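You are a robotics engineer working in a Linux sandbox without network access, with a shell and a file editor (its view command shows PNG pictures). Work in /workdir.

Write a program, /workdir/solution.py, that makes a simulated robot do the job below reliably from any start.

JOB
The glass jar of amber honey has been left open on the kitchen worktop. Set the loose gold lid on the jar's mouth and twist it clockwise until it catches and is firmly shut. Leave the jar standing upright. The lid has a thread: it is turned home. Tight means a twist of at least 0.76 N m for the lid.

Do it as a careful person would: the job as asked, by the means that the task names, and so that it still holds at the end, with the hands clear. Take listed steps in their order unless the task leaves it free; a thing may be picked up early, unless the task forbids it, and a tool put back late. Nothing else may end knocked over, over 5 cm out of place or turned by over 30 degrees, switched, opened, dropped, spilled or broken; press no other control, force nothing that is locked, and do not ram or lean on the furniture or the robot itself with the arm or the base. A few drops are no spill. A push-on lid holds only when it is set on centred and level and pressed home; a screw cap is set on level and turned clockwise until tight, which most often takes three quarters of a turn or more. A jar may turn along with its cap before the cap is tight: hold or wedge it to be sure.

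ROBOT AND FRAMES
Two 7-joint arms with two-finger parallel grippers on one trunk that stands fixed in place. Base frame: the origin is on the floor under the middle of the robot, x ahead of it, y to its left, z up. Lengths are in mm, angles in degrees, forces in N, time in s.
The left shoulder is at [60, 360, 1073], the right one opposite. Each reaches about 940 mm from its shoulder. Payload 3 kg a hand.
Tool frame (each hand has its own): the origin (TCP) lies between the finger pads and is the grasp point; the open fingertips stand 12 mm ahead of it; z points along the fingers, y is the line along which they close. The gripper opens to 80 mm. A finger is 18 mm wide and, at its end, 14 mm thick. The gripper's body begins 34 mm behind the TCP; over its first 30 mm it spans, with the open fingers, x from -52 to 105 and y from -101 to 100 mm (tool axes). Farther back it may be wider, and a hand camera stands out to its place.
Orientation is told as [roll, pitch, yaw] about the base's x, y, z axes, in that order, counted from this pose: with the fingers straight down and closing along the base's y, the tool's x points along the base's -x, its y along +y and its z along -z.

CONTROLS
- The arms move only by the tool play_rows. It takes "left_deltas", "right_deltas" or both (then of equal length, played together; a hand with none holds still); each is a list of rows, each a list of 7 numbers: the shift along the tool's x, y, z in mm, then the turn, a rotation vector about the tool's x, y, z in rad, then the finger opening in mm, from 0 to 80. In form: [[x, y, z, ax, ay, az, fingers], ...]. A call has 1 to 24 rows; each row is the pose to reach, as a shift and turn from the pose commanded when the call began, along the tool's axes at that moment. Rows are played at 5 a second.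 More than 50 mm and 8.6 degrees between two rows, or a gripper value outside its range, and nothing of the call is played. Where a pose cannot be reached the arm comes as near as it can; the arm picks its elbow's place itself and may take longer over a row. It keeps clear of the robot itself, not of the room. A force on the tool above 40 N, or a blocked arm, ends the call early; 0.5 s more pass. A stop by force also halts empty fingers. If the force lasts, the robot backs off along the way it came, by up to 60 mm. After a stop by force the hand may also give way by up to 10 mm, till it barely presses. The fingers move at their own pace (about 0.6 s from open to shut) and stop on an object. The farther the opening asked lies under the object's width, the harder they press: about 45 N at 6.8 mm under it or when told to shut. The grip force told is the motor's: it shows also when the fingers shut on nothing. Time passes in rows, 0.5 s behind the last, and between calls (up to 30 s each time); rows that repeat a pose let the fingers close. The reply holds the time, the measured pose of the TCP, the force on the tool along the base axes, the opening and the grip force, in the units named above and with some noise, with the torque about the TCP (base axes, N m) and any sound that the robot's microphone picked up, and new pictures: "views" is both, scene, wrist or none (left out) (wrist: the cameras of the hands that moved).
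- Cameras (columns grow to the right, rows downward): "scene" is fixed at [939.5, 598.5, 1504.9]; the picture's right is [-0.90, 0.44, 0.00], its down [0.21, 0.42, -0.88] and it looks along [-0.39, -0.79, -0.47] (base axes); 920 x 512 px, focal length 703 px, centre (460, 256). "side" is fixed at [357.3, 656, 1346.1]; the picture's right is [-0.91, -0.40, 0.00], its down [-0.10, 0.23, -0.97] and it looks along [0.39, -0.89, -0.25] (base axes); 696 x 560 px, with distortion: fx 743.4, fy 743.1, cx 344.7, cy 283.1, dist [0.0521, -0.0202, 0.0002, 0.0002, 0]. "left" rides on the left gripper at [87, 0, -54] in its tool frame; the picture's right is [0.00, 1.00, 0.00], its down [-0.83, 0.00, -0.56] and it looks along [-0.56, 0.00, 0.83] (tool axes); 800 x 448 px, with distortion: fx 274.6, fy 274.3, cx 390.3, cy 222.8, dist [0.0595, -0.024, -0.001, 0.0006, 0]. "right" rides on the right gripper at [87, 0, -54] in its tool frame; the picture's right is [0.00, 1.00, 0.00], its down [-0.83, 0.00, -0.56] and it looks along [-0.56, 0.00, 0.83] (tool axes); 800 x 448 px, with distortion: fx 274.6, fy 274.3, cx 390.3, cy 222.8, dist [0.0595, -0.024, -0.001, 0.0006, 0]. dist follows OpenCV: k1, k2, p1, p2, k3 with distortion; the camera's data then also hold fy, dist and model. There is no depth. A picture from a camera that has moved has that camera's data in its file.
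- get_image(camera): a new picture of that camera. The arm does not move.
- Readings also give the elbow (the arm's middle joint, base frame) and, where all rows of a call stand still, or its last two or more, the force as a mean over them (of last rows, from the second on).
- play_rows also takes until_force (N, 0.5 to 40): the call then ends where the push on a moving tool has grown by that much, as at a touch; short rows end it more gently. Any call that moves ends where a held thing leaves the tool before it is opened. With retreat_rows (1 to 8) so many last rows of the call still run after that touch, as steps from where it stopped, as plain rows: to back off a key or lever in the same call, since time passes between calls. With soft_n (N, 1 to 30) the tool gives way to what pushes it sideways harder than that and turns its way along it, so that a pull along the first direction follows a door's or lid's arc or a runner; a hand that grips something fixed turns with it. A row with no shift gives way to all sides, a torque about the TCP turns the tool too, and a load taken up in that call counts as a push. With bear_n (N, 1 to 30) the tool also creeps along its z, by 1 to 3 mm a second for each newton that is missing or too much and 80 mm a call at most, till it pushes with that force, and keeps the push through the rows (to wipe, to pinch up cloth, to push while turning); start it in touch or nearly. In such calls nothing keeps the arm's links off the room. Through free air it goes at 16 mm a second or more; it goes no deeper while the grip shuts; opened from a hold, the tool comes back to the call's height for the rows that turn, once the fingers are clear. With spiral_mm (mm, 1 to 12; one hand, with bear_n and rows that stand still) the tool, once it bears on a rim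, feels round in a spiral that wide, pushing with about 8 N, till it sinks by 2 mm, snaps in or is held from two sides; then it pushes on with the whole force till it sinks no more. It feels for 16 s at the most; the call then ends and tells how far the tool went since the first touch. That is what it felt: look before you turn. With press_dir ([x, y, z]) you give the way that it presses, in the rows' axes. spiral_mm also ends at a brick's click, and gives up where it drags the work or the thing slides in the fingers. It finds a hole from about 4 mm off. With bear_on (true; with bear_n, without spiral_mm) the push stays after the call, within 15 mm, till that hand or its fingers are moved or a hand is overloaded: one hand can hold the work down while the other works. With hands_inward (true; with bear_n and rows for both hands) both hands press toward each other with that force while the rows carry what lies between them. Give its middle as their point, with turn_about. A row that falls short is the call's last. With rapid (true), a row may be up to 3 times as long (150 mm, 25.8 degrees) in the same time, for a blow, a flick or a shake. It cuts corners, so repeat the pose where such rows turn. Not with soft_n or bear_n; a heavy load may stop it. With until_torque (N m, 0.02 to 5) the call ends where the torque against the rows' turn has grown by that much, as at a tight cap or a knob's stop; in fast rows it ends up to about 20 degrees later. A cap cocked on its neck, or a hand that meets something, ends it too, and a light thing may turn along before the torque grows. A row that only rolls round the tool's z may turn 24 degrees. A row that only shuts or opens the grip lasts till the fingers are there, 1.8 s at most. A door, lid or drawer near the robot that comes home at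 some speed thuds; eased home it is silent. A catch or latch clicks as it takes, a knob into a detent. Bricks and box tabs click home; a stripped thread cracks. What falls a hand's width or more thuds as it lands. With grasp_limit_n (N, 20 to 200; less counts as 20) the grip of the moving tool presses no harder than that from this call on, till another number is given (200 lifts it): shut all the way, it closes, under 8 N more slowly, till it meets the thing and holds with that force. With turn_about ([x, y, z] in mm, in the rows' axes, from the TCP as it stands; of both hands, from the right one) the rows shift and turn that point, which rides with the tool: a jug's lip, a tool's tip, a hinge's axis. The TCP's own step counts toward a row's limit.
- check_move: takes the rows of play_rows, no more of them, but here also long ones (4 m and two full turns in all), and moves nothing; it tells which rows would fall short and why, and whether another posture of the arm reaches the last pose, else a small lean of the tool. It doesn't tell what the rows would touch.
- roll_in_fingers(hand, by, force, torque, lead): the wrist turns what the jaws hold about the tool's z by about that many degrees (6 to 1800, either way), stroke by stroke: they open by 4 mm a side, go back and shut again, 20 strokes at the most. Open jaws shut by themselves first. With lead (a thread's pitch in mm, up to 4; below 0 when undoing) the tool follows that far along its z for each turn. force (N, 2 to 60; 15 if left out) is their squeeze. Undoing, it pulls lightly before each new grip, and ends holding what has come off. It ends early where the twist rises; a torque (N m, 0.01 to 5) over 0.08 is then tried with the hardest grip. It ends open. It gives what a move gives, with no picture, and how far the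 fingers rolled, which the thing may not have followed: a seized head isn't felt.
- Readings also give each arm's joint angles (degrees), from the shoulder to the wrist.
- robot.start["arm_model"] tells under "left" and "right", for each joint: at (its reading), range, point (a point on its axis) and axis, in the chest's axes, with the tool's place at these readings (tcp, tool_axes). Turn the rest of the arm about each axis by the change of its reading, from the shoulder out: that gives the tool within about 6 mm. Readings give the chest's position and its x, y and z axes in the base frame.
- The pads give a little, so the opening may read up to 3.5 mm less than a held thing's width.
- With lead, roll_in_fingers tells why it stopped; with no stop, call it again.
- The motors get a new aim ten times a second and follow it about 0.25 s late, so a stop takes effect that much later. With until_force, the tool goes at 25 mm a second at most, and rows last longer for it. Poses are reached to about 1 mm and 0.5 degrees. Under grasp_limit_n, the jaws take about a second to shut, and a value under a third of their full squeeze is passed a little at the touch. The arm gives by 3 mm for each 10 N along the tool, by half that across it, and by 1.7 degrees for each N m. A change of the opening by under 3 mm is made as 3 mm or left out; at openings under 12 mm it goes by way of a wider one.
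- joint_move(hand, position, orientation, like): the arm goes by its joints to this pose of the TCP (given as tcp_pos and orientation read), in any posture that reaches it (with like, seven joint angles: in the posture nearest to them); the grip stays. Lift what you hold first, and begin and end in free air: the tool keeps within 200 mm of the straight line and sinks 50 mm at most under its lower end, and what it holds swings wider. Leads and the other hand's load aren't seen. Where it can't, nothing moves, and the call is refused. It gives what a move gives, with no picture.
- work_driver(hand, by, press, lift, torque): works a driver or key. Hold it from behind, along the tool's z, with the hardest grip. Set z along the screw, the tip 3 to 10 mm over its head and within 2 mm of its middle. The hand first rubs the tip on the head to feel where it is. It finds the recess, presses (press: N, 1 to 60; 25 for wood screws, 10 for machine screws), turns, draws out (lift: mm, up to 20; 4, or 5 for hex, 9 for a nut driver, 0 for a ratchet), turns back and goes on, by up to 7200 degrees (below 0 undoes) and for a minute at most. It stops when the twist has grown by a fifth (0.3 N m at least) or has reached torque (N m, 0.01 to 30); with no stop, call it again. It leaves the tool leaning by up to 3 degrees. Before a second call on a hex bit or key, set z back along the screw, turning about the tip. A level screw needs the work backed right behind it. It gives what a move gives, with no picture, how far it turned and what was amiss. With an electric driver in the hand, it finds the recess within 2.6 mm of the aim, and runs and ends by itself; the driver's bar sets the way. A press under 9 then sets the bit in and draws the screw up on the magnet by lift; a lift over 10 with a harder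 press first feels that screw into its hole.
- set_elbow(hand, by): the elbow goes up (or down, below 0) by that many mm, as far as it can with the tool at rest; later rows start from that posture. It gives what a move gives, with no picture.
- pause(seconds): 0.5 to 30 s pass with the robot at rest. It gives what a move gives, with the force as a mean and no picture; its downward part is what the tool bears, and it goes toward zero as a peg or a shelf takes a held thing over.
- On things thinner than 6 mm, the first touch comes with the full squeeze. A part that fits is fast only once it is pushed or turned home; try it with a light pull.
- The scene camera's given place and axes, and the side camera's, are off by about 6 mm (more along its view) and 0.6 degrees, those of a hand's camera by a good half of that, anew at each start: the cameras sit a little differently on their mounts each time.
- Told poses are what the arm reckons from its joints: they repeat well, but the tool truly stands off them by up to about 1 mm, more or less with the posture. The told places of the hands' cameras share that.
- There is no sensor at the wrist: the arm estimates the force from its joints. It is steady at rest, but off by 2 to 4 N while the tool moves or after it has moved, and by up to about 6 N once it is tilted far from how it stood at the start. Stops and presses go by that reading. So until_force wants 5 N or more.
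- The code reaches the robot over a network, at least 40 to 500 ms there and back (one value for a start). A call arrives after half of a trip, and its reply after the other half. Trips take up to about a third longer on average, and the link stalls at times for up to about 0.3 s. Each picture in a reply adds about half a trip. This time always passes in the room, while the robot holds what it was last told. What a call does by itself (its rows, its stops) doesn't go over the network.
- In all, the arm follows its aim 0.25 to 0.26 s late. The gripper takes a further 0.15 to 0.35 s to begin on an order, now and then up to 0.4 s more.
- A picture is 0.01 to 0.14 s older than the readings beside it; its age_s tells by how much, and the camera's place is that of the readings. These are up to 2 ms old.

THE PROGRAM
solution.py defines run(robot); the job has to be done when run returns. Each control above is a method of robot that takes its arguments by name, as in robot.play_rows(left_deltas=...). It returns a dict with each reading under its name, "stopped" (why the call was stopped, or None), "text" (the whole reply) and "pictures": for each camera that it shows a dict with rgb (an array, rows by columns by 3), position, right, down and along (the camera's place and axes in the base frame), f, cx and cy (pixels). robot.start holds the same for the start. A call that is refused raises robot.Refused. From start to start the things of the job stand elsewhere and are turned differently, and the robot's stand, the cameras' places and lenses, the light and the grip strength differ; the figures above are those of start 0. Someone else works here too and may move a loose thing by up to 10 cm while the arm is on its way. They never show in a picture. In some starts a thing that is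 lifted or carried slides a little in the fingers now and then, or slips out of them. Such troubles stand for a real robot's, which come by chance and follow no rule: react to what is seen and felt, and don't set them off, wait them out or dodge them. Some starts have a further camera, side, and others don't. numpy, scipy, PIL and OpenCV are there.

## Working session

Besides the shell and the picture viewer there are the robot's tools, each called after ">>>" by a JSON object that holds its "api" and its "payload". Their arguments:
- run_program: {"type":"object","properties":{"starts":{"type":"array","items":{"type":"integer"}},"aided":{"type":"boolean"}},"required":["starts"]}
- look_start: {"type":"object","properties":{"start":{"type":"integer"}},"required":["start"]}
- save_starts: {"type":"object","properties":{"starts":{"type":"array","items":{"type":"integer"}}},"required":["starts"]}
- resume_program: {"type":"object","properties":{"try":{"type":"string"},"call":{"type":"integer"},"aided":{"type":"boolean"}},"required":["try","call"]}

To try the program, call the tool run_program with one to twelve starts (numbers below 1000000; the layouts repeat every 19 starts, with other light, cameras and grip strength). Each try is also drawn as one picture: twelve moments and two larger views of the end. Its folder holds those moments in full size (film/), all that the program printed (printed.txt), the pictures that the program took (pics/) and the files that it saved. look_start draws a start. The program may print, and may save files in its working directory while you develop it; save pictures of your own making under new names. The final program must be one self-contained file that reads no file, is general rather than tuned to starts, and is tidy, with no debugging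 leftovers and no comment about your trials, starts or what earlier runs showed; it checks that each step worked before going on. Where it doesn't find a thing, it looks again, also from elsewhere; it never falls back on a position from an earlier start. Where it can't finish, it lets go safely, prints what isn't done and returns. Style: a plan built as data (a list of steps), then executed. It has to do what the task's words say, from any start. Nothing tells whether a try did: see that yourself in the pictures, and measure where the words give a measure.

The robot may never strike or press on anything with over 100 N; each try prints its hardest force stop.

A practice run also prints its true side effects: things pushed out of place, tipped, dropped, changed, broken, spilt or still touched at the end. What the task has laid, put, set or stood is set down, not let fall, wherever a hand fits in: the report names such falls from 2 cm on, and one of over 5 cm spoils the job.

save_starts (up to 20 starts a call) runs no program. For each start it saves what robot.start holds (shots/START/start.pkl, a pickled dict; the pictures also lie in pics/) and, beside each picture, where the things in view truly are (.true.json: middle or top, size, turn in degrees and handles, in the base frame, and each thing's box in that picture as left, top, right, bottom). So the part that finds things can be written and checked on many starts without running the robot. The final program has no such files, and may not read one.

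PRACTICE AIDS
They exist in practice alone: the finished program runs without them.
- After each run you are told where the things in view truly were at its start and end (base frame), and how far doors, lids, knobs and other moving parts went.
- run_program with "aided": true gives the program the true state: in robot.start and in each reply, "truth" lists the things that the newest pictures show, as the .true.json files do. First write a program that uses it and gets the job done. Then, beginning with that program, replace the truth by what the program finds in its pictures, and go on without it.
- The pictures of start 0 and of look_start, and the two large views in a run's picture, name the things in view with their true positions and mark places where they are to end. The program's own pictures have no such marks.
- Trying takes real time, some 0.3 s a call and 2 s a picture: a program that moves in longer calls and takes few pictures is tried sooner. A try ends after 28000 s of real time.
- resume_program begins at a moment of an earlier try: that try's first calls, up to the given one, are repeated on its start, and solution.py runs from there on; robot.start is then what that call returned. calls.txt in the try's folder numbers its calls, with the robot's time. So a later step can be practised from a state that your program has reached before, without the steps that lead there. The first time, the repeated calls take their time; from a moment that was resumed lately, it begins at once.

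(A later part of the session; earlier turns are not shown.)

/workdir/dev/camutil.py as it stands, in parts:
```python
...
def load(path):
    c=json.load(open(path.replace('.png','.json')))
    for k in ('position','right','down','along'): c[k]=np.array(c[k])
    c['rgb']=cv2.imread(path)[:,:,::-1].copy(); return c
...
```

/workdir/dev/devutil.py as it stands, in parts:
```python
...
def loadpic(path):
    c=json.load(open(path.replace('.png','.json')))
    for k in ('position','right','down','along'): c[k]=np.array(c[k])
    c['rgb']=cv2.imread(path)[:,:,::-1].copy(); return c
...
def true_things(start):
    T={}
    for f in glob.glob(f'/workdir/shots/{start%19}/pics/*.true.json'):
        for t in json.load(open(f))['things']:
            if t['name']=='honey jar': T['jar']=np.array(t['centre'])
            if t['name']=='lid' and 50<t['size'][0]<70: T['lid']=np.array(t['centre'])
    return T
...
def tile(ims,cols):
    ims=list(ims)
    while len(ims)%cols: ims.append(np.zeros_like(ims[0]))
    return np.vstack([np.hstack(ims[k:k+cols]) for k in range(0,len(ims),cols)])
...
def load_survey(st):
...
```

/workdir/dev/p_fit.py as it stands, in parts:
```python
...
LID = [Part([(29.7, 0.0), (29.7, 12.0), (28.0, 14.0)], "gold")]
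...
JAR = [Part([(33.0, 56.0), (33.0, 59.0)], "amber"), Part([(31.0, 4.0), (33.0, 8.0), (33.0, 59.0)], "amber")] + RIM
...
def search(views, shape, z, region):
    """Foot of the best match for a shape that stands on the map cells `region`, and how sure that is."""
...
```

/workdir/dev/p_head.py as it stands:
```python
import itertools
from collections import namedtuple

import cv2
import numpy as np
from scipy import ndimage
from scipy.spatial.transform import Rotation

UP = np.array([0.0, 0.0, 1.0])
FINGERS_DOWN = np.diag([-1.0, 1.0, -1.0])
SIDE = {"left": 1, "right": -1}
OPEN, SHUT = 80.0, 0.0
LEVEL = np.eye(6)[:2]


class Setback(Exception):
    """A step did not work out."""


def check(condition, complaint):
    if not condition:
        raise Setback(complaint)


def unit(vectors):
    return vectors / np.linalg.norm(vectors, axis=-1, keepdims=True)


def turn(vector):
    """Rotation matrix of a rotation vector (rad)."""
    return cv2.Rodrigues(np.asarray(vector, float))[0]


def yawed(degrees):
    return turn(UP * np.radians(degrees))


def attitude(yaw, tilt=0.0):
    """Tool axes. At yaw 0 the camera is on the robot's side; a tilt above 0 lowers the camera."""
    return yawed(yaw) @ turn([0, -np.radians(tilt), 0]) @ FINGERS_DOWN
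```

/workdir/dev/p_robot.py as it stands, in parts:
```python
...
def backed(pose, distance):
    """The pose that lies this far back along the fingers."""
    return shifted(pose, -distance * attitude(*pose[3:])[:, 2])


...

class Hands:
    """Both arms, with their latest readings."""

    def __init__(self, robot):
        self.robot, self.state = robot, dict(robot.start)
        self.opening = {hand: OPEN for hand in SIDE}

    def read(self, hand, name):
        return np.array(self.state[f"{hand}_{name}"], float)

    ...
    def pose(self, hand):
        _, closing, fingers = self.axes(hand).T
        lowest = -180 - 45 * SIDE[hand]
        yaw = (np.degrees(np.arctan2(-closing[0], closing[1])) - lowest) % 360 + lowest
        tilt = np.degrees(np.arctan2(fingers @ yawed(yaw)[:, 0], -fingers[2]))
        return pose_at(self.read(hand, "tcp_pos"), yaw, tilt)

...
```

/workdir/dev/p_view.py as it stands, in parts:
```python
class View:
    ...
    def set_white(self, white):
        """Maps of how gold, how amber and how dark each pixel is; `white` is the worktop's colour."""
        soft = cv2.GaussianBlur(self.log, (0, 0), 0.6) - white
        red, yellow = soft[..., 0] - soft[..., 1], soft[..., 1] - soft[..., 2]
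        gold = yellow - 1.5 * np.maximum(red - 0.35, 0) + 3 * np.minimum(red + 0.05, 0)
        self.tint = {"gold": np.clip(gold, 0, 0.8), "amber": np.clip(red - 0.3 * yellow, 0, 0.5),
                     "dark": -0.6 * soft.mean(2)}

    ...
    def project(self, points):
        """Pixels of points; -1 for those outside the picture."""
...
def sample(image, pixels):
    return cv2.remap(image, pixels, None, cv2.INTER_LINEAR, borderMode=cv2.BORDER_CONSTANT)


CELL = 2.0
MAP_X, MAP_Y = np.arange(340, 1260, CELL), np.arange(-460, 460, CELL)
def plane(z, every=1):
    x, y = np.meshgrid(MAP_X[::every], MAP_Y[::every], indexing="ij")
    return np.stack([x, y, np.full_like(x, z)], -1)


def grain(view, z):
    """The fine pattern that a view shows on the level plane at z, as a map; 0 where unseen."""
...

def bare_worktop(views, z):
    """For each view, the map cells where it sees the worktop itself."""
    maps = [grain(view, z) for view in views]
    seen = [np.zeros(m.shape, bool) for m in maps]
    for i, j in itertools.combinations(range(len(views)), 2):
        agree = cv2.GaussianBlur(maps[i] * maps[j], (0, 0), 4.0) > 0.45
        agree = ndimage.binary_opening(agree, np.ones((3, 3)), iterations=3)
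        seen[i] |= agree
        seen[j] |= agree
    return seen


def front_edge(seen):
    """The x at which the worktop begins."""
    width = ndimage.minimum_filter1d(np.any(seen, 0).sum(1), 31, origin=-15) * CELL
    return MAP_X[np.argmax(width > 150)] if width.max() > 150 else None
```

View /workdir/dev/b.png

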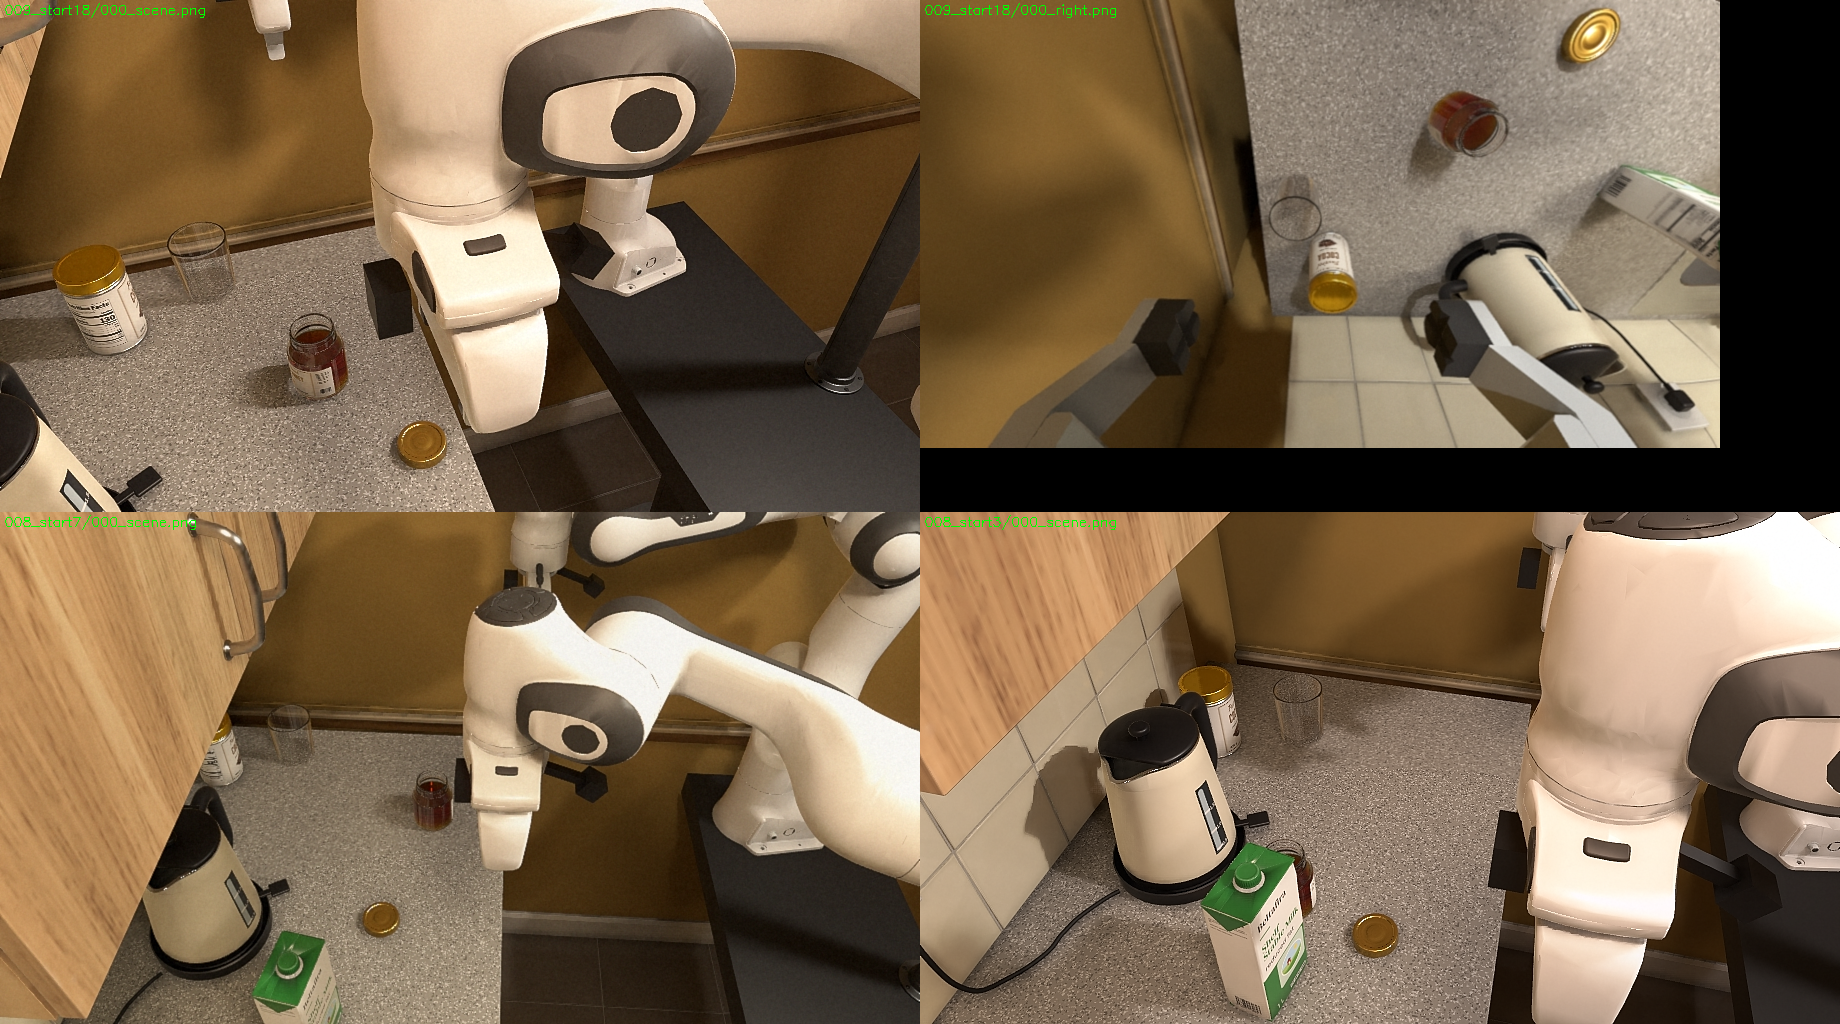

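```bash
cd /workdir/dev; cat > t8.py <<'E'
for f in ('p_head.py','p_view.py','p_fit.py','devutil.py'): exec(open(f).read())
def ray(p,u,v):
    c=loadpic(p); d=c['along']+c['right']*(u-c['cx'])/c['f']+c['down']*(v-c['cy'])/c['f']; return c['position'],d
(a,d),(b,e)=ray('../runs/009_start18/pics/000_scene.png',300,226),ray('../runs/009_start18/pics/000_right.png',284,200)
t=np.linalg.solve(np.c_[d[1:],-e[1:]],(b-a)[1:]); print('rail',a+t[0]*d)
a,d=ray('../runs/008_start7/pics/000_scene.png',600,938-512); print('floor 7',a-d*a[2]/d[2])
a,d=ray('../runs/008_start3/pics/000_scene.png',1700-920,985-512); print('floor 3',a-d*a[2]/d[2])
out=[]
for st in (6,11,17):
    V,z,m,seen=load_survey(st)
    out+=[cv2.cvtColor((np.sum(seen,0)*25).astype(np.uint8),cv2.COLOR_GRAY2BGR)[::-1,::-1]]
    maps=[grain(v,z) for v in V]; seen=[np.zeros(maps[0].shape,bool) for _ in V]
    for i,j in itertools.combinations(range(len(V)),2):
        if np.linalg.norm(V[i].place-V[j].place)<150: continue
        ag=cv2.GaussianBlur(maps[i]*maps[j],(0,0),4.0)>0.45
        ag=ndimage.binary_opening(ag,np.ones((3,3)),iterations=3); seen[i]|=ag; seen[j]|=ag
    out+=[cv2.cvtColor((np.sum(seen,0)*25).astype(np.uint8),cv2.COLOR_GRAY2BGR)[::-1,::-1]]
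cv2.imwrite('a.png',cv2.convertScaleAbs(tile(out,4),alpha=1.6))
E
python3 t8.py
```

```text
rail [ 596.47 -533.3   834.72]
floor 7 [ 254.42 -520.33    0.  ]
floor 3 [ -37.94 -505.52    0.  ]
```

View /workdir/dev/a.png

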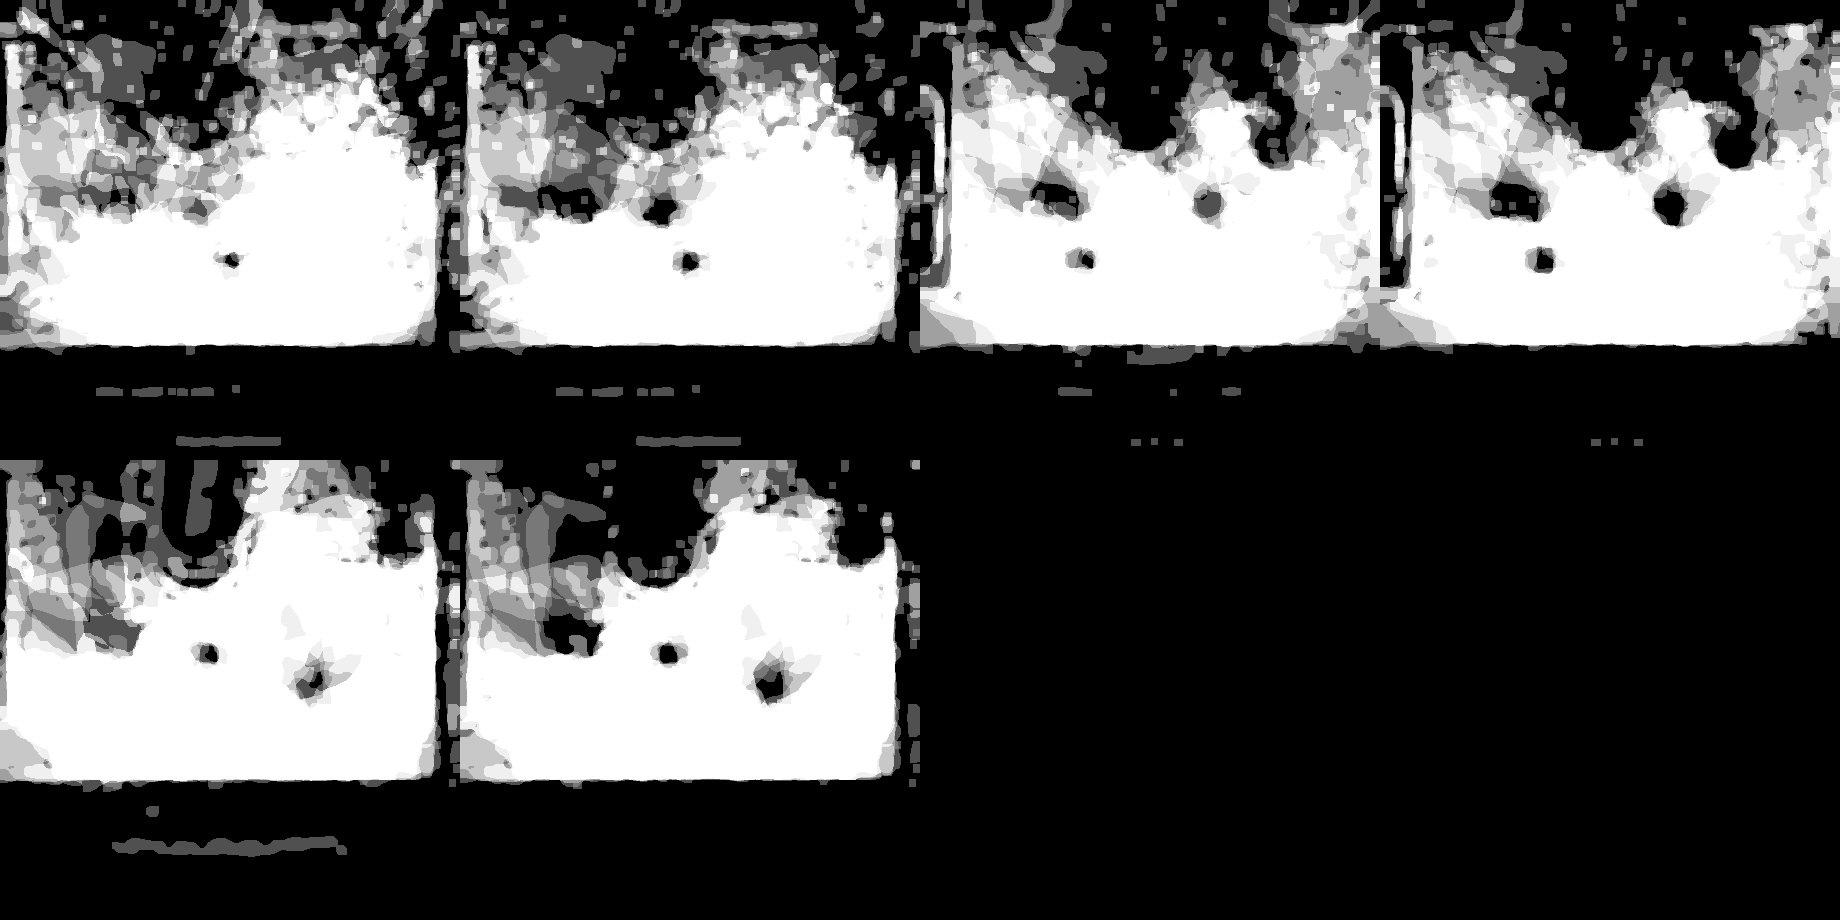

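```bash
cd /workdir/dev; python3 - <<'E'
s=open('p_view.py').read()
a=s.index('def bare_worktop')
s=s[:a]+'''def bare_worktop(views, z):
    """For each view, the map cells where it sees the worktop itself, as another view from well apart does."""
    maps = [grain(view, z) for view in views]
    seen = [np.zeros(m.shape, bool) for m in maps]
    for i, j in itertools.combinations(range(len(views)), 2):
        if np.linalg.norm(views[i].place - views[j].place) > 150:
            agree = cv2.GaussianBlur(maps[i] * maps[j], (0, 0), 4.0) > 0.45
            agree = ndimage.binary_opening(agree, np.ones((3, 3)), iterations=3)
            seen[i] |= agree
            seen[j] |= agree
    return seen


def first_broad(marks, bare, breadth):
    """The mark of the first row of a map from which on the worktop is seen to be this broad."""
    broad = ndimage.minimum_filter1d(bare.sum(1), 31, origin=-15) * CELL > breadth
    check(broad.any(), "the worktop is not in sight")
    return marks[np.argmax(broad)]
'''
open('p_view.py','w').write(s)
s=open('p_head.py').read()
a=s.index('def yawed')
s=s[:a]+'''def attitude(pose):
    """Tool axes of poses (x, y, z, yaw, tilt).

    At yaw 0 the camera is on the robot's side of the hand; a tilt above 0 lowers the camera.
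    """
    angles = pose[..., 3:].reshape(-1, 2) * [1, -1]
    return Rotation.from_euler("ZY", angles, degrees=True).as_matrix().reshape(*pose.shape[:-1], 3, 3) @ FINGERS_DOWN


def pose_at(place, yaw, tilt):
    return np.array([*place, yaw, tilt], float)


def shifted(pose, shift):
    moved = pose.copy()
    moved[..., :3] += shift
    return moved


def backed(pose, distance):
    """The pose that lies this far back along the fingers."""
    return shifted(pose, -distance * attitude(pose)[..., 2])


def through(start, waypoints, step=40.0, angle=7.0):
    """Evenly spaced poses along straight lines from just after start through the waypoints."""
    path = []
    for a, b in zip([start, *waypoints], waypoints):
        count = max(1, np.linalg.norm((b - a)[:3]) / step, np.linalg.norm((b - a)[3:]) / angle)
        path += list(np.linspace(a, b, int(np.ceil(count)) + 1)[1:])
    return path
'''
open('p_head.py','w').write(s)
s=open('p_robot.py').read()
s='\n\n'+s[s.index('class Hands'):]
s=s.replace('attitude(*pose[3:])','attitude(pose)')
s=s.replace('''        _, closing, fingers = self.axes(hand).T
''','''        _, closing, fingers = self.axes(hand).T
''').replace("fingers @ yawed(yaw)[:, 0]","np.cross(closing, UP) @ fingers")
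open('p_robot.py','w').write(s)
E
cat > p_room.py <<'E'


# The open hand and its wrist as balls: x, y, z in the tool's axes, and radius.
HAND_BALLS = np.array([(0, side * y, z, r) for side in (-1, 1)
                       for y, z, r in [(47, 2, 12), (58, -18, 14), (40, -58, 25), (80, -58, 25), (40, -88, 25),
                                       (80, -88, 25), (55, -140, 35)]]
                      + [(0, 0, -58, 25), (-36, 0, -62, 22), (93, 0, -66, 21), (50, 0, -88, 25), (0, 0, -135, 50),
                         (0, 0, -207, 62)], float)
WRIST_BACK, WRIST_OFFSET, ARM_LENGTH = 207.0, 88.0, 717.0
VOXEL = 4 * CELL


def balls_and_reach(hand, poses):
    """Balls that cover a hand and its forearm's end in these poses, and how much reach the arm has to spare."""
    axes = attitude(poses)
    fingers = axes[..., 2]
    wrist = poses[..., :3] - WRIST_BACK * fingers
    shoulder = np.array([60.0, 360.0 * SIDE[hand], 1073.0])
    inward = unit(np.cross(fingers, np.cross(shoulder - wrist, fingers)))
    forearm = wrist + WRIST_OFFSET * inward
    centres = np.concatenate([poses[..., None, :3] + HAND_BALLS[:, :3] @ np.swapaxes(axes, -1, -2),
                              forearm[..., None, :]], -2)
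    radii = np.broadcast_to(np.r_[HAND_BALLS[:, 3], 62][:, None], (*centres.shape[:-1], 1))
    return np.concatenate([centres, radii], -1), ARM_LENGTH - np.linalg.norm(forearm - shoulder, axis=-1)


class Worktop:
    """The worktop's height, its front edge and its colour, and the room that the things on it leave free."""

    def __init__(self, views, z):
        seen = bare_worktop(views, z)
        self.z, self.bare = z, np.sum(seen, 0) >= 3
        self.edge = first_broad(MAP_X, self.bare, 150) + 7
        end = first_broad(MAP_Y, self.bare.T, 100)
        self.area = (MAP_X[:, None] > self.edge) & (MAP_Y > end)
        self.white = {}
        for hand in SIDE:
            colours = np.concatenate([sample(view.log, view.project(plane(z)))[cells]
                                      for view, cells in zip(views, seen) if view.hand == hand])
            self.white[hand] = np.median(colours - colours.mean(1, keepdims=True), 0)

        # Space is solid unless the worktop was seen through it, or it lies well away from any thing's foot.
        self.voxels = np.stack(np.meshgrid(MAP_X[::4], MAP_Y[::4], z + np.arange(4, 500, VOXEL), indexing="ij"), -1)
        feet = ~self.bare & (MAP_X[:, None] > self.edge + 20) & (MAP_Y > end + 30)
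        near = ndimage.distance_transform_edt(~ndimage.binary_opening(feet, iterations=4)) * CELL < 40
        self.solid = near[::4, ::4, None] & (self.voxels[..., 2] < z + 250)
        for view, cells in zip(views, seen):
            rays = self.voxels[self.solid] - view.place
            ends = view.place[:2] + rays[:, :2] * (z - view.place[2]) / np.minimum(rays[:, 2:], -1)
            self.solid[self.solid] = ~ndimage.map_coordinates(cells, (ends - self.voxels[0, 0, 0, :2]).T / CELL, order=0)
        # Wall cupboards hang over the back of a worktop.
        self.solid |= (self.voxels[..., 0] > self.edge + 230) & (self.voxels[..., 2] > z + 480)
        self.distance = None

    def leave_out(self, feet):
        """Take the things of the job out of the map: they move, and are reckoned with one by one."""
        for foot in feet:
            self.solid[np.linalg.norm(self.voxels[:, :, 0, :2] - foot[:2], axis=-1) < 55, :40] = False
        self.distance = ndimage.distance_transform_edt(~self.solid) * VOXEL - 10

    def clearance(self, points):
        cells = np.moveaxis(points - self.voxels[0, 0, 0], -1, 0) / VOXEL
        return ndimage.map_coordinates(self.distance, cells, order=1, mode="nearest")

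    def room(self, hand, poses, others):
        """For each pose, the least of its clearances, also from the balls `others`, and of its spare reach."""
        balls, reach = balls_and_reach(hand, poses)
        apart = np.linalg.norm(balls[..., None, :3] - others[:, :3], axis=-1) - others[:, 3]
        free = np.minimum(self.clearance(balls[..., :3]), apart.min(-1, initial=np.inf)) - balls[..., 3]
        return np.minimum(free.min(-1), reach - 10)
E
rm cache/*; cat >> devutil.py <<'E'
def load_top(st):
    V,z,m,seen=load_survey(st); c=f'/workdir/dev/cache/top{st}.pkl'
    if not os.path.exists(c):
        W=Worktop(V,z); d=dict(W.__dict__); d['voxels']=None; pickle.dump(d,open(c,'wb'))
    W=Worktop.__new__(Worktop); W.__dict__.update(pickle.load(open(c,'rb')))
    W.voxels=np.stack(np.meshgrid(MAP_X[::4], MAP_Y[::4], z + np.arange(4, 500, VOXEL), indexing="ij"), -1)
    for v in V: v.set_white(W.white[v.hand])
    return V,W
E
cat > t7.py <<'E'
for f in ('p_head.py','p_view.py','p_fit.py','p_room.py','devutil.py'): exec(open(f).read())
out=[]
for st in range(19):
    V,W=load_top(st); T=true_things(st); z=W.z
    region=W.area&ndimage.binary_dilation(W.bare,iterations=25)
    r=[search(V,s,z,region) for s in (JAR,LID)]
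    print(st,round(z,2),W.edge,MAP_Y[W.area.any(0)][0],W.white['left'],W.white['right'],'jar',r[0][0][:2]-T['jar'][:2],r[0][1].round(2),'lid',r[1][0][:2]-T['lid'][:2],r[1][1].round(2))
    hm=(W.solid*(W.voxels[...,2]-z))[...,:32].max(2)
    a=cv2.applyColorMap(cv2.resize(hm.astype(np.uint8),(345,345),interpolation=cv2.INTER_NEAREST),cv2.COLORMAP_JET)[::-1,::-1].copy()
    cv2.putText(a,str(st),(5,335),0,0.7,(255,255,255),2); out.append(a)
cv2.imwrite('a.png',tile(out,5))
E
time python3 t7.py
```

```text
0 911.11 625.0 -418.0 [ 0.14  0.02 -0.15] [ 0.14  0.02 -0.15] jar [-0.81  0.04] 0.57 lid [2.03 0.33] 0.72
1 909.35 575.0 -422.0 [ 0.13  0.   -0.13] [ 0.1   0.01 -0.1 ] jar [ 0.32 -0.79] 0.51 lid [ 2.61 -0.64] 0.67
2 909.08 575.0 -458.0 [ 0.11  0.   -0.11] [ 0.07  0.01 -0.08] jar [ 0.4  -0.79] 0.53 lid [2.13 1.55] 0.88
3 909.9 521.0 -416.0 [ 0.14  0.01 -0.14] [ 0.12  0.01 -0.13] jar [-1.29 -0.39] 0.57 lid [1.05 1.55] 0.9
4 910.67 575.0 -412.0 [ 0.11  0.02 -0.13] [ 0.08  0.02 -0.1 ] jar [-0.82 -1.04] 0.57 lid [ 1.91 -0.22] 0.65
5 910.07 477.0 -408.0 [ 0.12  0.01 -0.13] [ 0.09  0.02 -0.11] jar [0.16 0.2 ] 0.58 lid [-0.35 -0.6 ] 0.74
6 910.03 573.0 -420.0 [ 0.08  0.02 -0.1 ] [ 0.15  0.01 -0.16] jar [-0.43 -0.18] 0.51 lid [ 0.48 -3.43] 0.5
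7 909.16 575.0 -416.0 [ 0.15  0.01 -0.16] [ 0.13  0.02 -0.15] jar [-0.53 -1.05] 0.55 lid [ 0.3  -3.47] 0.61
8 908.68 525.0 -410.0 [ 0.1   0.02 -0.11] [ 0.08  0.01 -0.1 ] jar [ 0.34 -0.52] 0.56 lid [ 1.23 -0.86] 0.89
9 910.92 625.0 -410.0 [ 0.04  0.01 -0.05] [ 0.09  0.   -0.1 ] jar [-1.3  -0.19] 0.56 lid [1.24 0.31] 0.85
10 909.51 575.0 -422.0 [ 0.1  0.  -0.1] [ 0.1  0.  -0.1] jar [ 0.38 -0.5 ] 0.52 lid [3.77 0.34] 0.62
11 909.68 575.0 -458.0 [ 0.14  0.02 -0.15] [ 0.13  0.01 -0.14] jar [-0.22 -1.49] 0.58 lid [1.13 0.12] 0.93
12 909.81 625.0 -418.0 [ 0.12  0.01 -0.13] [ 0.16  0.   -0.17] jar [ 0.27 -0.05] 0.54 lid [3.44 0.21] 0.68
13 910.86 523.0 -436.0 [ 0.12  0.01 -0.13] [ 0.1   0.01 -0.12] jar [-1.67 -0.41] 0.55 lid [ 1.19 -1.76] 0.61
14 909.18 475.0 -412.0 [ 0.16  0.   -0.16] [ 0.12  0.   -0.12] jar [-0.74 -0.81] 0.56 lid [ 0.7  -0.45] 0.91
15 908.83 575.0 -458.0 [ 0.12  0.02 -0.14] [ 0.09  0.03 -0.11] jar [ 1.06 -1.95] 0.54 lid [1.99 1.18] 0.93
16 909.55 575.0 -414.0 [ 0.13  0.   -0.13] [ 0.15 -0.   -0.14] jar [-0.21  0.89] 0.56 lid [1.63 0.3 ] 0.83
17 911.08 625.0 -412.0 [ 0.09  0.02 -0.11] [ 0.1   0.02 -0.11] jar [-0.68 -0.01] 0.56 lid [ 2.15 -0.38] 0.79
18 909.91 475.0 -412.0 [ 0.14 -0.01 -0.13] [ 0.09  0.01 -0.1 ] jar [-0.28 -0.39] 0.56 lid [ 0.19 -1.36] 0.72
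real	2m25.106s
user	2m32.617s
sys	0m0.925s
```

View /workdir/dev/a.png

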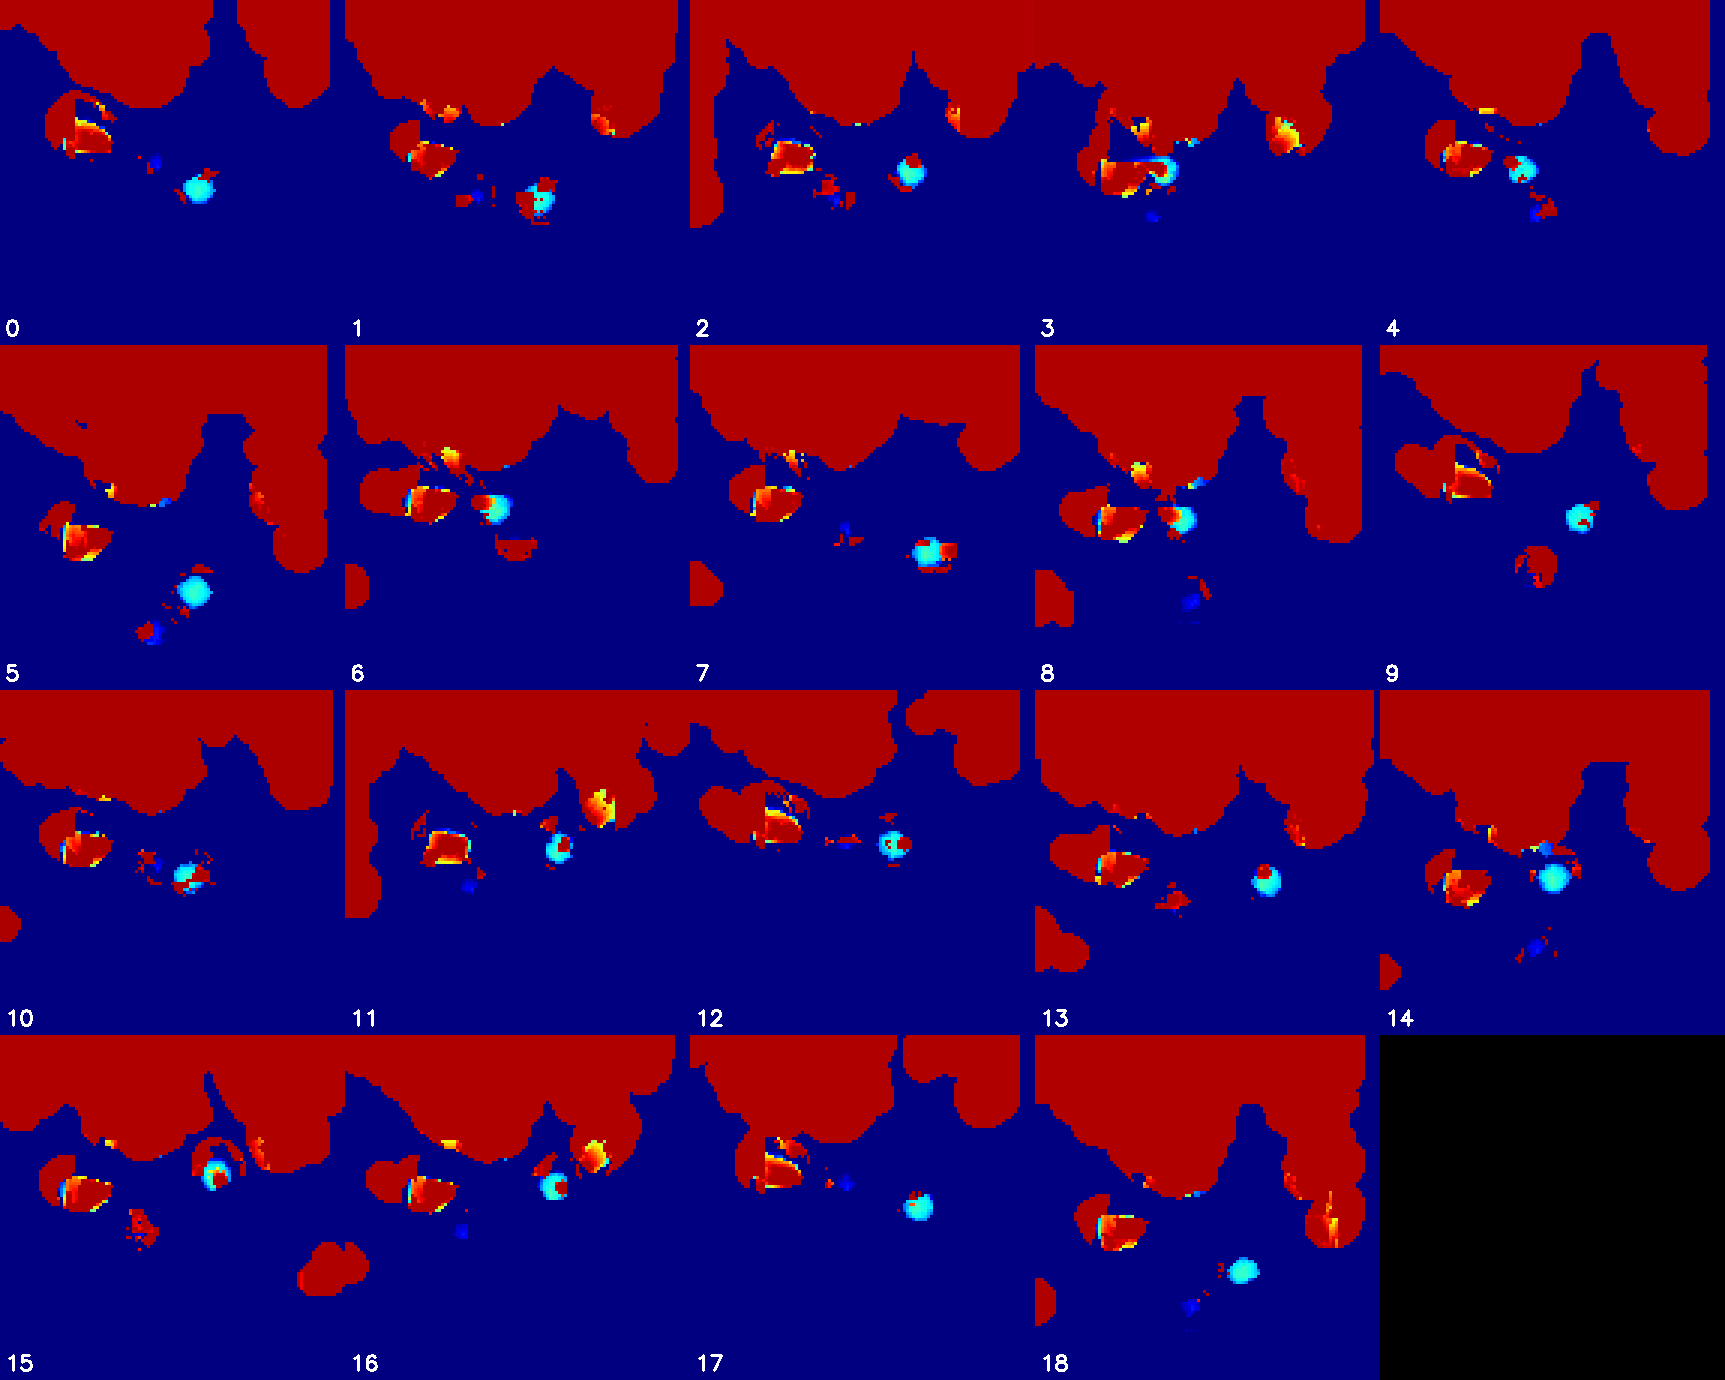

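```bash
cd /workdir/dev; cat > t8.py <<'E'
for f in ('p_head.py','p_view.py','p_fit.py','p_room.py','devutil.py'): exec(open(f).read())
out=[]
for st in (15,13,9,2):
    V,z,m,seen=load_survey(st); n=np.sum(seen,0)
    out+=[cv2.cvtColor((n*15+100*(n>=3)).astype(np.uint8),cv2.COLOR_GRAY2BGR)[::-1,::-1]]
cv2.imwrite('a.png',tile(out,4))
E
python3 t8.py
```

```text
(no output)
```

View /workdir/dev/a.png

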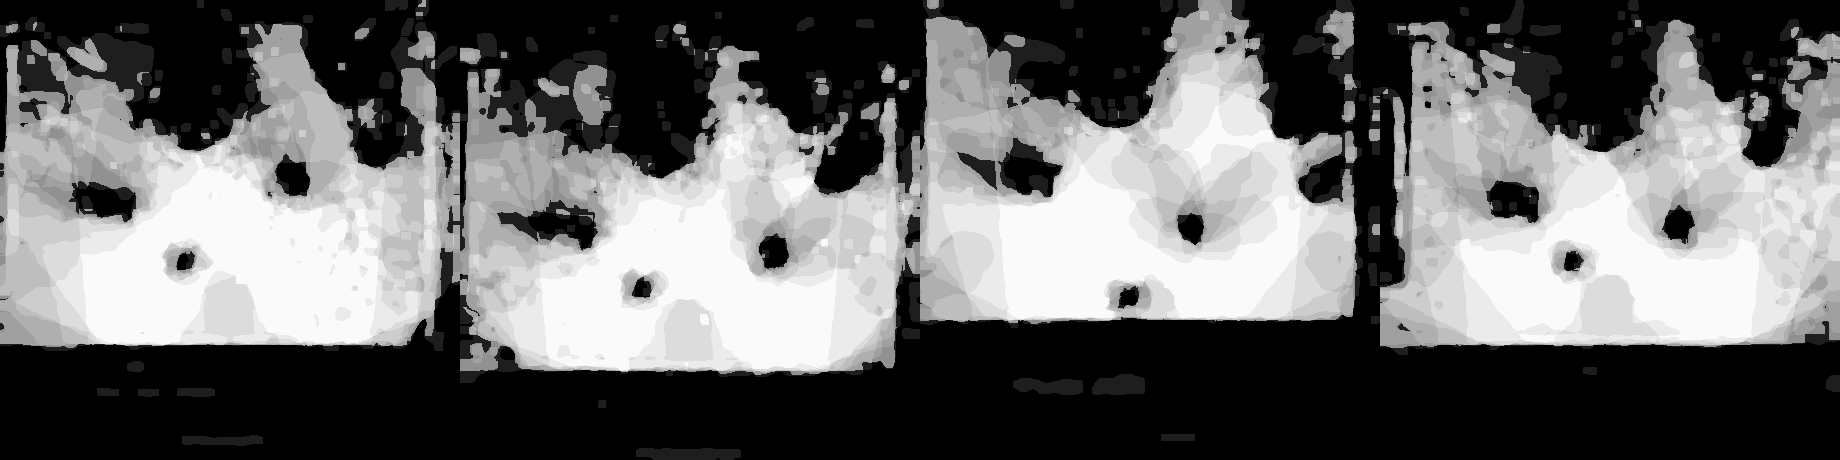

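```bash
cd /workdir/dev; python3 - <<'E'
s=open('p_room.py').read()
s=s.replace("end = first_broad(MAP_Y, self.bare.T, 100)","end = first_broad(MAP_Y, np.sum(seen, 0).T >= 4, 180)")
s=s.replace("(MAP_X[:, None] > self.edge + 20) & (MAP_Y > end + 30)","(MAP_X[:, None] > self.edge + 60) & (MAP_Y > end + 40)")
s=s.replace("""        self.distance = ndimage.distance_transform_edt(~self.solid) * VOXEL - 10
""","""        pieces, _ = ndimage.label(self.solid)
        self.solid &= np.isin(pieces, pieces[..., :6])
        # Wall cupboards hang over the back of a worktop.
        cupboard = (self.voxels[..., 0] > self.edge + 230) & (self.voxels[..., 2] > self.z + 480)
        self.distance = ndimage.distance_transform_edt(~(self.solid | cupboard)) * VOXEL - 10
""")
s=s.replace("""        # Wall cupboards hang over the back of a worktop.
        self.solid |= (self.voxels[..., 0] > self.edge + 230) & (self.voxels[..., 2] > z + 480)
""","").replace("< 55, :40] = False","< 50] = False")
s+='''
    def parked(self, hand):
        return pose_at([self.edge, 250 * SIDE[hand], self.z + 270], -25 * SIDE[hand], 20)

    def way_in(self, hand, grips):
        """Waypoints from the parked pose to each of the grips; the last but one is the pose for looking."""
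        look = backed(grips, STAND_OFF)
        above = shifted(look, np.maximum(self.z + 200 - look[..., 2:3], 0) * UP)
        gate = above.copy()
        gate[..., :3] = self.parked(hand)[:3]
        gate[..., 1] = SIDE[hand] * np.clip(SIDE[hand] * above[..., 1], 100, 250)
        return [gate, above, look, grips]

    def room_along(self, hand, waypoints, others):
        waypoints = np.broadcast_arrays(*waypoints)
        return np.min([self.room(hand, np.linspace(a, b, 4), others) for a, b in zip(waypoints, waypoints[1:])], (0, 1))
'''
open('p_room.py','w').write(s)
s=open('p_head.py').read()
s=s.replace('''LEVEL = np.eye(6)[:2]
''','''LEVEL, UPRIGHT, FREE = np.eye(6)[:2], np.eye(6)[:3], np.eye(6)[:5]

RIM_HEIGHT = 96.0           # of the jar's mouth over its foot
SEAT_DEPTH = 7.5            # how far the lid sinks over the mouth before its thread takes
TIGHT, TIGHT_AIM = 0.76, 1.0
STAND_OFF = 80.0            # how far back from a grip a hand stops to look
TWIST_TILT = 22.0           # keeps the twisting hand off the holding hand's camera
STROKE = (45.0, -25.0)      # yaws of the twisting hand against the holding hand
''')
open('p_head.py','w').write(s)
E
cat > p_plan.py <<'E'


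# Things as balls: x, y, z from the foot, and radius.
JAR_BALLS = np.array([(0, 0, 25, 40), (0, 0, 55, 40), (0, 0, 85, 33)], float)
LID_BALLS = np.array([(0, 0, -12, 38)], float)
NOTHING = np.zeros((0, 4))
CARRY = 8.0 * UP

Carry = namedtuple("Carry", "hand grip route")
Layout = namedtuple("Layout", "carry hold pick")


def standing(balls, foot):
    return balls + np.r_[foot, 0]


def top_grips(foot, floor, yaws, tilts):
    """Grips from above on a round thing, with the fingertips' lowest corner `floor` over its foot."""
    angles = np.array(list(itertools.product(yaws, tilts)), float)
    tilt = np.radians(angles[:, 1:])
    return np.c_[foot + (floor + 12 * np.cos(tilt) + 9 * np.abs(np.sin(tilt))) * UP, angles]


def side_grip(foot, yaw):
    """The grip that holds the jar's body from the side, with the camera up."""
    return backed(pose_at(foot + 50 * UP, yaw, -82), 5)


def twist_grip(foot, yaw):
    """The grip on the lid as it sits on the jar."""
    return top_grips(foot, RIM_HEIGHT - 13, [yaw], [TWIST_TILT])[0]


def way_across(pick, jar, hold):
    """Waypoints that take a picked lid up, beside the jar, away from the holding hand, and over the mouth."""
    lifted = shifted(pick, (RIM_HEIGHT + 12) * UP)
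    over = lifted.copy()
    over[..., :2], over[..., 3] = jar[:2], hold[3] + 25
    return [lifted, shifted(over, 60 * attitude(hold)[:, 2] * [1, 1, 0]), over]


def ranked(grips, room, cost):
    """The best few of the grips that have room."""
    order = np.argsort(cost - np.minimum(room, 30))
    return grips[order[room[order] > 0][:3]]


def lid_picks(top, lid, jar, hold):
    """Grips on the lying lid for the left hand, while the right hand holds the jar."""
    grips = top_grips(lid, 1.5, range(-180, 61, 15), (TWIST_TILT, 30))
    others = np.r_[standing(JAR_BALLS, jar), balls_and_reach("right", hold)[0]]
    room = top.room_along("left", top.way_in("left", grips) + way_across(grips, jar, hold)[:2], others)
    return ranked(grips, room, 0.5 * grips[:, 4] + 0.05 * np.abs(grips[:, 3] - hold[3] - 25))


def jar_carries(top, jar, spot, lid):
    """Ways to take the jar by its neck, low over the worktop and round the lid, to a spot."""
    aside = unit(np.cross(spot - jar, UP))
    for swerve in (0, 40, -40, 80, -80, 120, -120):
        route = [CARRY, (spot - jar) / 2 + swerve * aside + CARRY, spot - jar + CARRY]
        feet = jar + np.concatenate([np.linspace(a, b, 12) for a, b in zip(route, route[1:])])
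        gaps = np.minimum(np.linalg.norm(feet - lid, axis=1) - 65, top.clearance(feet + 50 * UP) - 35)
        if gaps.min() >= min(15, gaps[0] - 1) and feet[:, 0].min() >= min(top.edge + 50, jar[0]):
            break
    else:
        return []
    choices = []
    for hand, other in itertools.permutations(SIDE):
        grips = top_grips(jar, RIM_HEIGHT - 13, -SIDE[hand] * np.arange(-60, 181, 15), range(-40, 41, 10))
        way = top.way_in(hand, grips) + [shifted(grips, shift) for shift in route]
        way += top.way_in(hand, shifted(grips, spot - jar))[::-1]
        room = top.room_along(hand, way, balls_and_reach(other, top.parked(other))[0])
        choices += [(0.3 * abs(grip[4]) + 0.05 * abs(grip[3]) - min(free, 30), Carry(hand, grip, route))
                    for grip, free in zip(grips, room) if free > 0]
    return [carry for _, carry in sorted(choices, key=lambda choice: choice[0])[:3]]


def layouts(top, jar, lid):
    """Places for the jar where both hands can work on it, best first, each with the grips that it takes."""
    spots = [np.array([top.edge + x, y, top.z]) for x in (70, 100, 130) for y in range(-100, 141, 30)]
    choices = []
    for spot, yaw in itertools.product([jar] * int(jar[1] > -110) + spots, (-105, -95, -85, -75)):
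        hold = side_grip(spot, yaw)
        room = min(top.room_along("right", top.way_in("right", hold), standing(LID_BALLS, lid)),
                   top.room_along("left", [twist_grip(spot, yaw + angle) for angle in STROKE], NOTHING),
                   np.linalg.norm(spot - lid) - 90)
        trouble = 0 if spot is jar else 20 + 0.03 * np.linalg.norm(spot - jar)
        if room > 0:
            choices.append((trouble + 0.2 * abs(yaw + 90) - min(room, 30), spot, hold))
    for _, spot, hold in sorted(choices, key=lambda choice: choice[0]):
        picks = lid_picks(top, lid, spot, hold)
        if len(picks):
            for carry in [None] if spot is jar else jar_carries(top, jar, spot, lid):
                yield Layout(carry, hold, picks[0])
E
rm cache/top*; cat > t9.py <<'E'
for f in ('p_head.py','p_view.py','p_fit.py','p_room.py','p_plan.py','devutil.py'): exec(open(f).read())
np.set_printoptions(precision=0)
out=[]
for st in range(19):
    V,W=load_top(st); T=true_things(st); z=W.z
    jar=np.r_[T['jar'][:2],z]; lid=np.r_[T['lid'][:2],z]; W.leave_out([jar,lid])
    t=time.time(); L=next(layouts(W,jar,lid),None)
    if L is None: print(st,'NONE'); continue
    spot=jar+(L.carry.route[-1] if L.carry else 0); spot[2]=z
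    others = np.r_[standing(JAR_BALLS, spot), balls_and_reach("right", L.hold)[0]]
    r1=W.room_along("left", W.way_in("left", L.pick) + way_across(L.pick, spot, L.hold)[:2], others)
    r2=W.room_along("right", W.way_in("right", L.hold), standing(LID_BALLS, lid))
    r3=W.room_along(L.carry.hand, W.way_in(L.carry.hand, L.carry.grip), NOTHING) if L.carry else 0
    print(st,W.edge,'jar',jar[:2],'lid',lid[:2],'hold',L.hold,'pick',L.pick[3:],'carry',L.carry and (L.carry.hand,L.carry.grip[3:],L.carry.route[1]),np.array([r1,r2,r3]),round(time.time()-t,1))
    hm=(W.solid*(W.voxels[...,2]-z))[...,:32].max(2)
    a=cv2.applyColorMap(cv2.resize(hm.astype(np.uint8),(345,345),interpolation=cv2.INTER_NEAREST),cv2.COLORMAP_JET)[::-1,::-1].copy()
    px=lambda p:(int((460-p[1])*3/8),int((1260-p[0])*3/8))
    for h,g,c in [('right',L.hold,(0,255,0)),('left',L.pick,(0,255,255))]+([(L.carry.hand,L.carry.grip,(255,0,255))] if L.carry else []):
        for b in balls_and_reach(h,g)[0]: cv2.circle(a,px(b),int(b[3]*3/8),c,1)
    for p in (jar,lid,spot): cv2.circle(a,px(p),12,(255,255,255),2)
    cv2.putText(a,str(st),(5,335),0,0.7,(255,255,255),2); out.append(a)
cv2.imwrite('a.png',tile(out,5))
E
time python3 t9.py
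```

```text
0 625.0 jar [755. -74.] lid [822.  40.] hold [695. -75. 962. -85. -82.] pick [-15.  22.] carry ('right', array([ 0., 10.]), array([-30.,   2.,   8.])) [12. 99. 48.] 0.3
1 575.0 jar [726. -59.] lid [730. 106.] hold [726. -64. 960. -85. -82.] pick [-15.  22.] carry None [23. 45.  0.] 0.1
2 575.0 jar [ 799. -131.] lid [730.  71.] hold [ 675. -105.  960.  -85.  -82.] pick [-15.  22.] carry ('right', array([ 0., 10.]), array([-62.,  16.,   8.])) [23. 89. 29.] 0.3
3 521.0 jar [803. 113.] lid [680. 140.] hold [651.  15. 961. -95. -82.] pick [45. 22.] carry ('left', array([45., 30.]), array([-76., -46.,   8.])) [ 5. 93.  9.] 0.3
4 575.0 jar [806.  76.] lid [688.  40.] hold [ 675. -105.  961.  -85.  -82.] pick [-60.  22.] carry ('right', array([15., 40.]), array([ -33., -112.,    8.])) [23. 53. 35.] 0.3
5 477.0 jar [600. -65.] lid [499.  40.] hold [ 599.  -70.  961. -105.  -82.] pick [-75.  22.] carry None [23. 21.  0.] 0.1
6 573.0 jar [823.  55.] lid [730.  -2.] hold [ 643. -105.  961.  -95.  -82.] pick [-75.  22.] carry ('right', array([15., 40.]), array([ -12., -168.,    8.])) [23. 79. 35.] 0.3
7 575.0 jar [ 705. -181.] lid [768.  40.] hold [ 675. -105.  960.  -85.  -82.] pick [-30.  22.] carry ('right', array([0., 0.]), array([-15.,  40.,   8.])) [ 22. 109.  60.] 0.3
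8 525.0 jar [791.  65.] lid [570.  40.] hold [625. -75. 959. -95. -82.] pick [-75.  22.] carry ('right', array([30., 30.]), array([-83., -68.,   8.])) [23. 34. 35.] 0.3
9 625.0 jar [798. -79.] lid [662.  40.] hold [695. -75. 962. -95. -82.] pick [-75.  22.] carry ('right', array([ 0., 20.]), array([-52.,   4.,   8.])) [23. 45. 58.] 0.3
10 575.0 jar [757. -52.] lid [786.  40.] hold [675. -45. 960. -95. -82.] pick [ 0. 22.] carry ('right', array([ 0., 10.]), array([-41.,   6.,   8.])) [ 5. 75. 38.] 0.3
11 575.0 jar [ 835. -115.] lid [730. 125.] hold [705. -45. 960. -85. -82.] pick [15. 22.] carry ('right', array([ 0., 20.]), array([-65.,  38.,   8.])) [22. 59. 37.] 0.3
12 625.0 jar [843. -86.] lid [849.  40.] hold [695. -75. 961. -85. -82.] pick [-15.  30.] carry ('right', array([ 0., 30.]), array([-74.,   8.,   8.])) [ 14. 115.  48.] 0.3
13 523.0 jar [ 748. -163.] lid [680.  90.] hold [ 653. -105.  962.  -95.  -82.] pick [-15.  22.] carry ('right', array([ 0., 20.]), array([-48.,  32.,   8.])) [23. 84. 67.] 0.3
14 475.0 jar [755.  -7.] lid [571.  40.] hold [ 605. -105.  960.  -95.  -82.] pick [-75.  22.] carry ('left', array([ 0., 20.]), array([-75., -46.,   8.])) [23. 34. 31.] 0.3
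15 575.0 jar [ 881. -119.] lid [730.  86.] hold [705. -45. 960. -85. -82.] pick [-30.  30.] carry ('right', array([ 0., 40.]), array([-88.,  40.,   8.])) [18. 68. 42.] 0.3
16 575.0 jar [ 851. -103.] lid [730. 143.] hold [705. -45. 960. -85. -82.] pick [ 0. 22.] carry ('right', array([ 0., 30.]), array([-73.,  32.,   8.])) [23. 57. 47.] 0.3
17 625.0 jar [ 801. -155.] lid [861.  40.] hold [695. -75. 962. -85. -82.] pick [-15.  30.] carry ('right', array([ 0., 10.]), array([-53.,  42.,   8.])) [ 11. 123.  33.] 0.3
18 475.0 jar [ 626. -100.] lid [531.  40.] hold [ 545. -105.  961.  -95.  -82.] pick [-75.  22.] carry ('right', array([0., 0.]), array([-40.,   0.,   8.])) [23. 50. 41.] 0.3
real	0m23.597s
user	0m23.305s
sys	0m0.696s
```

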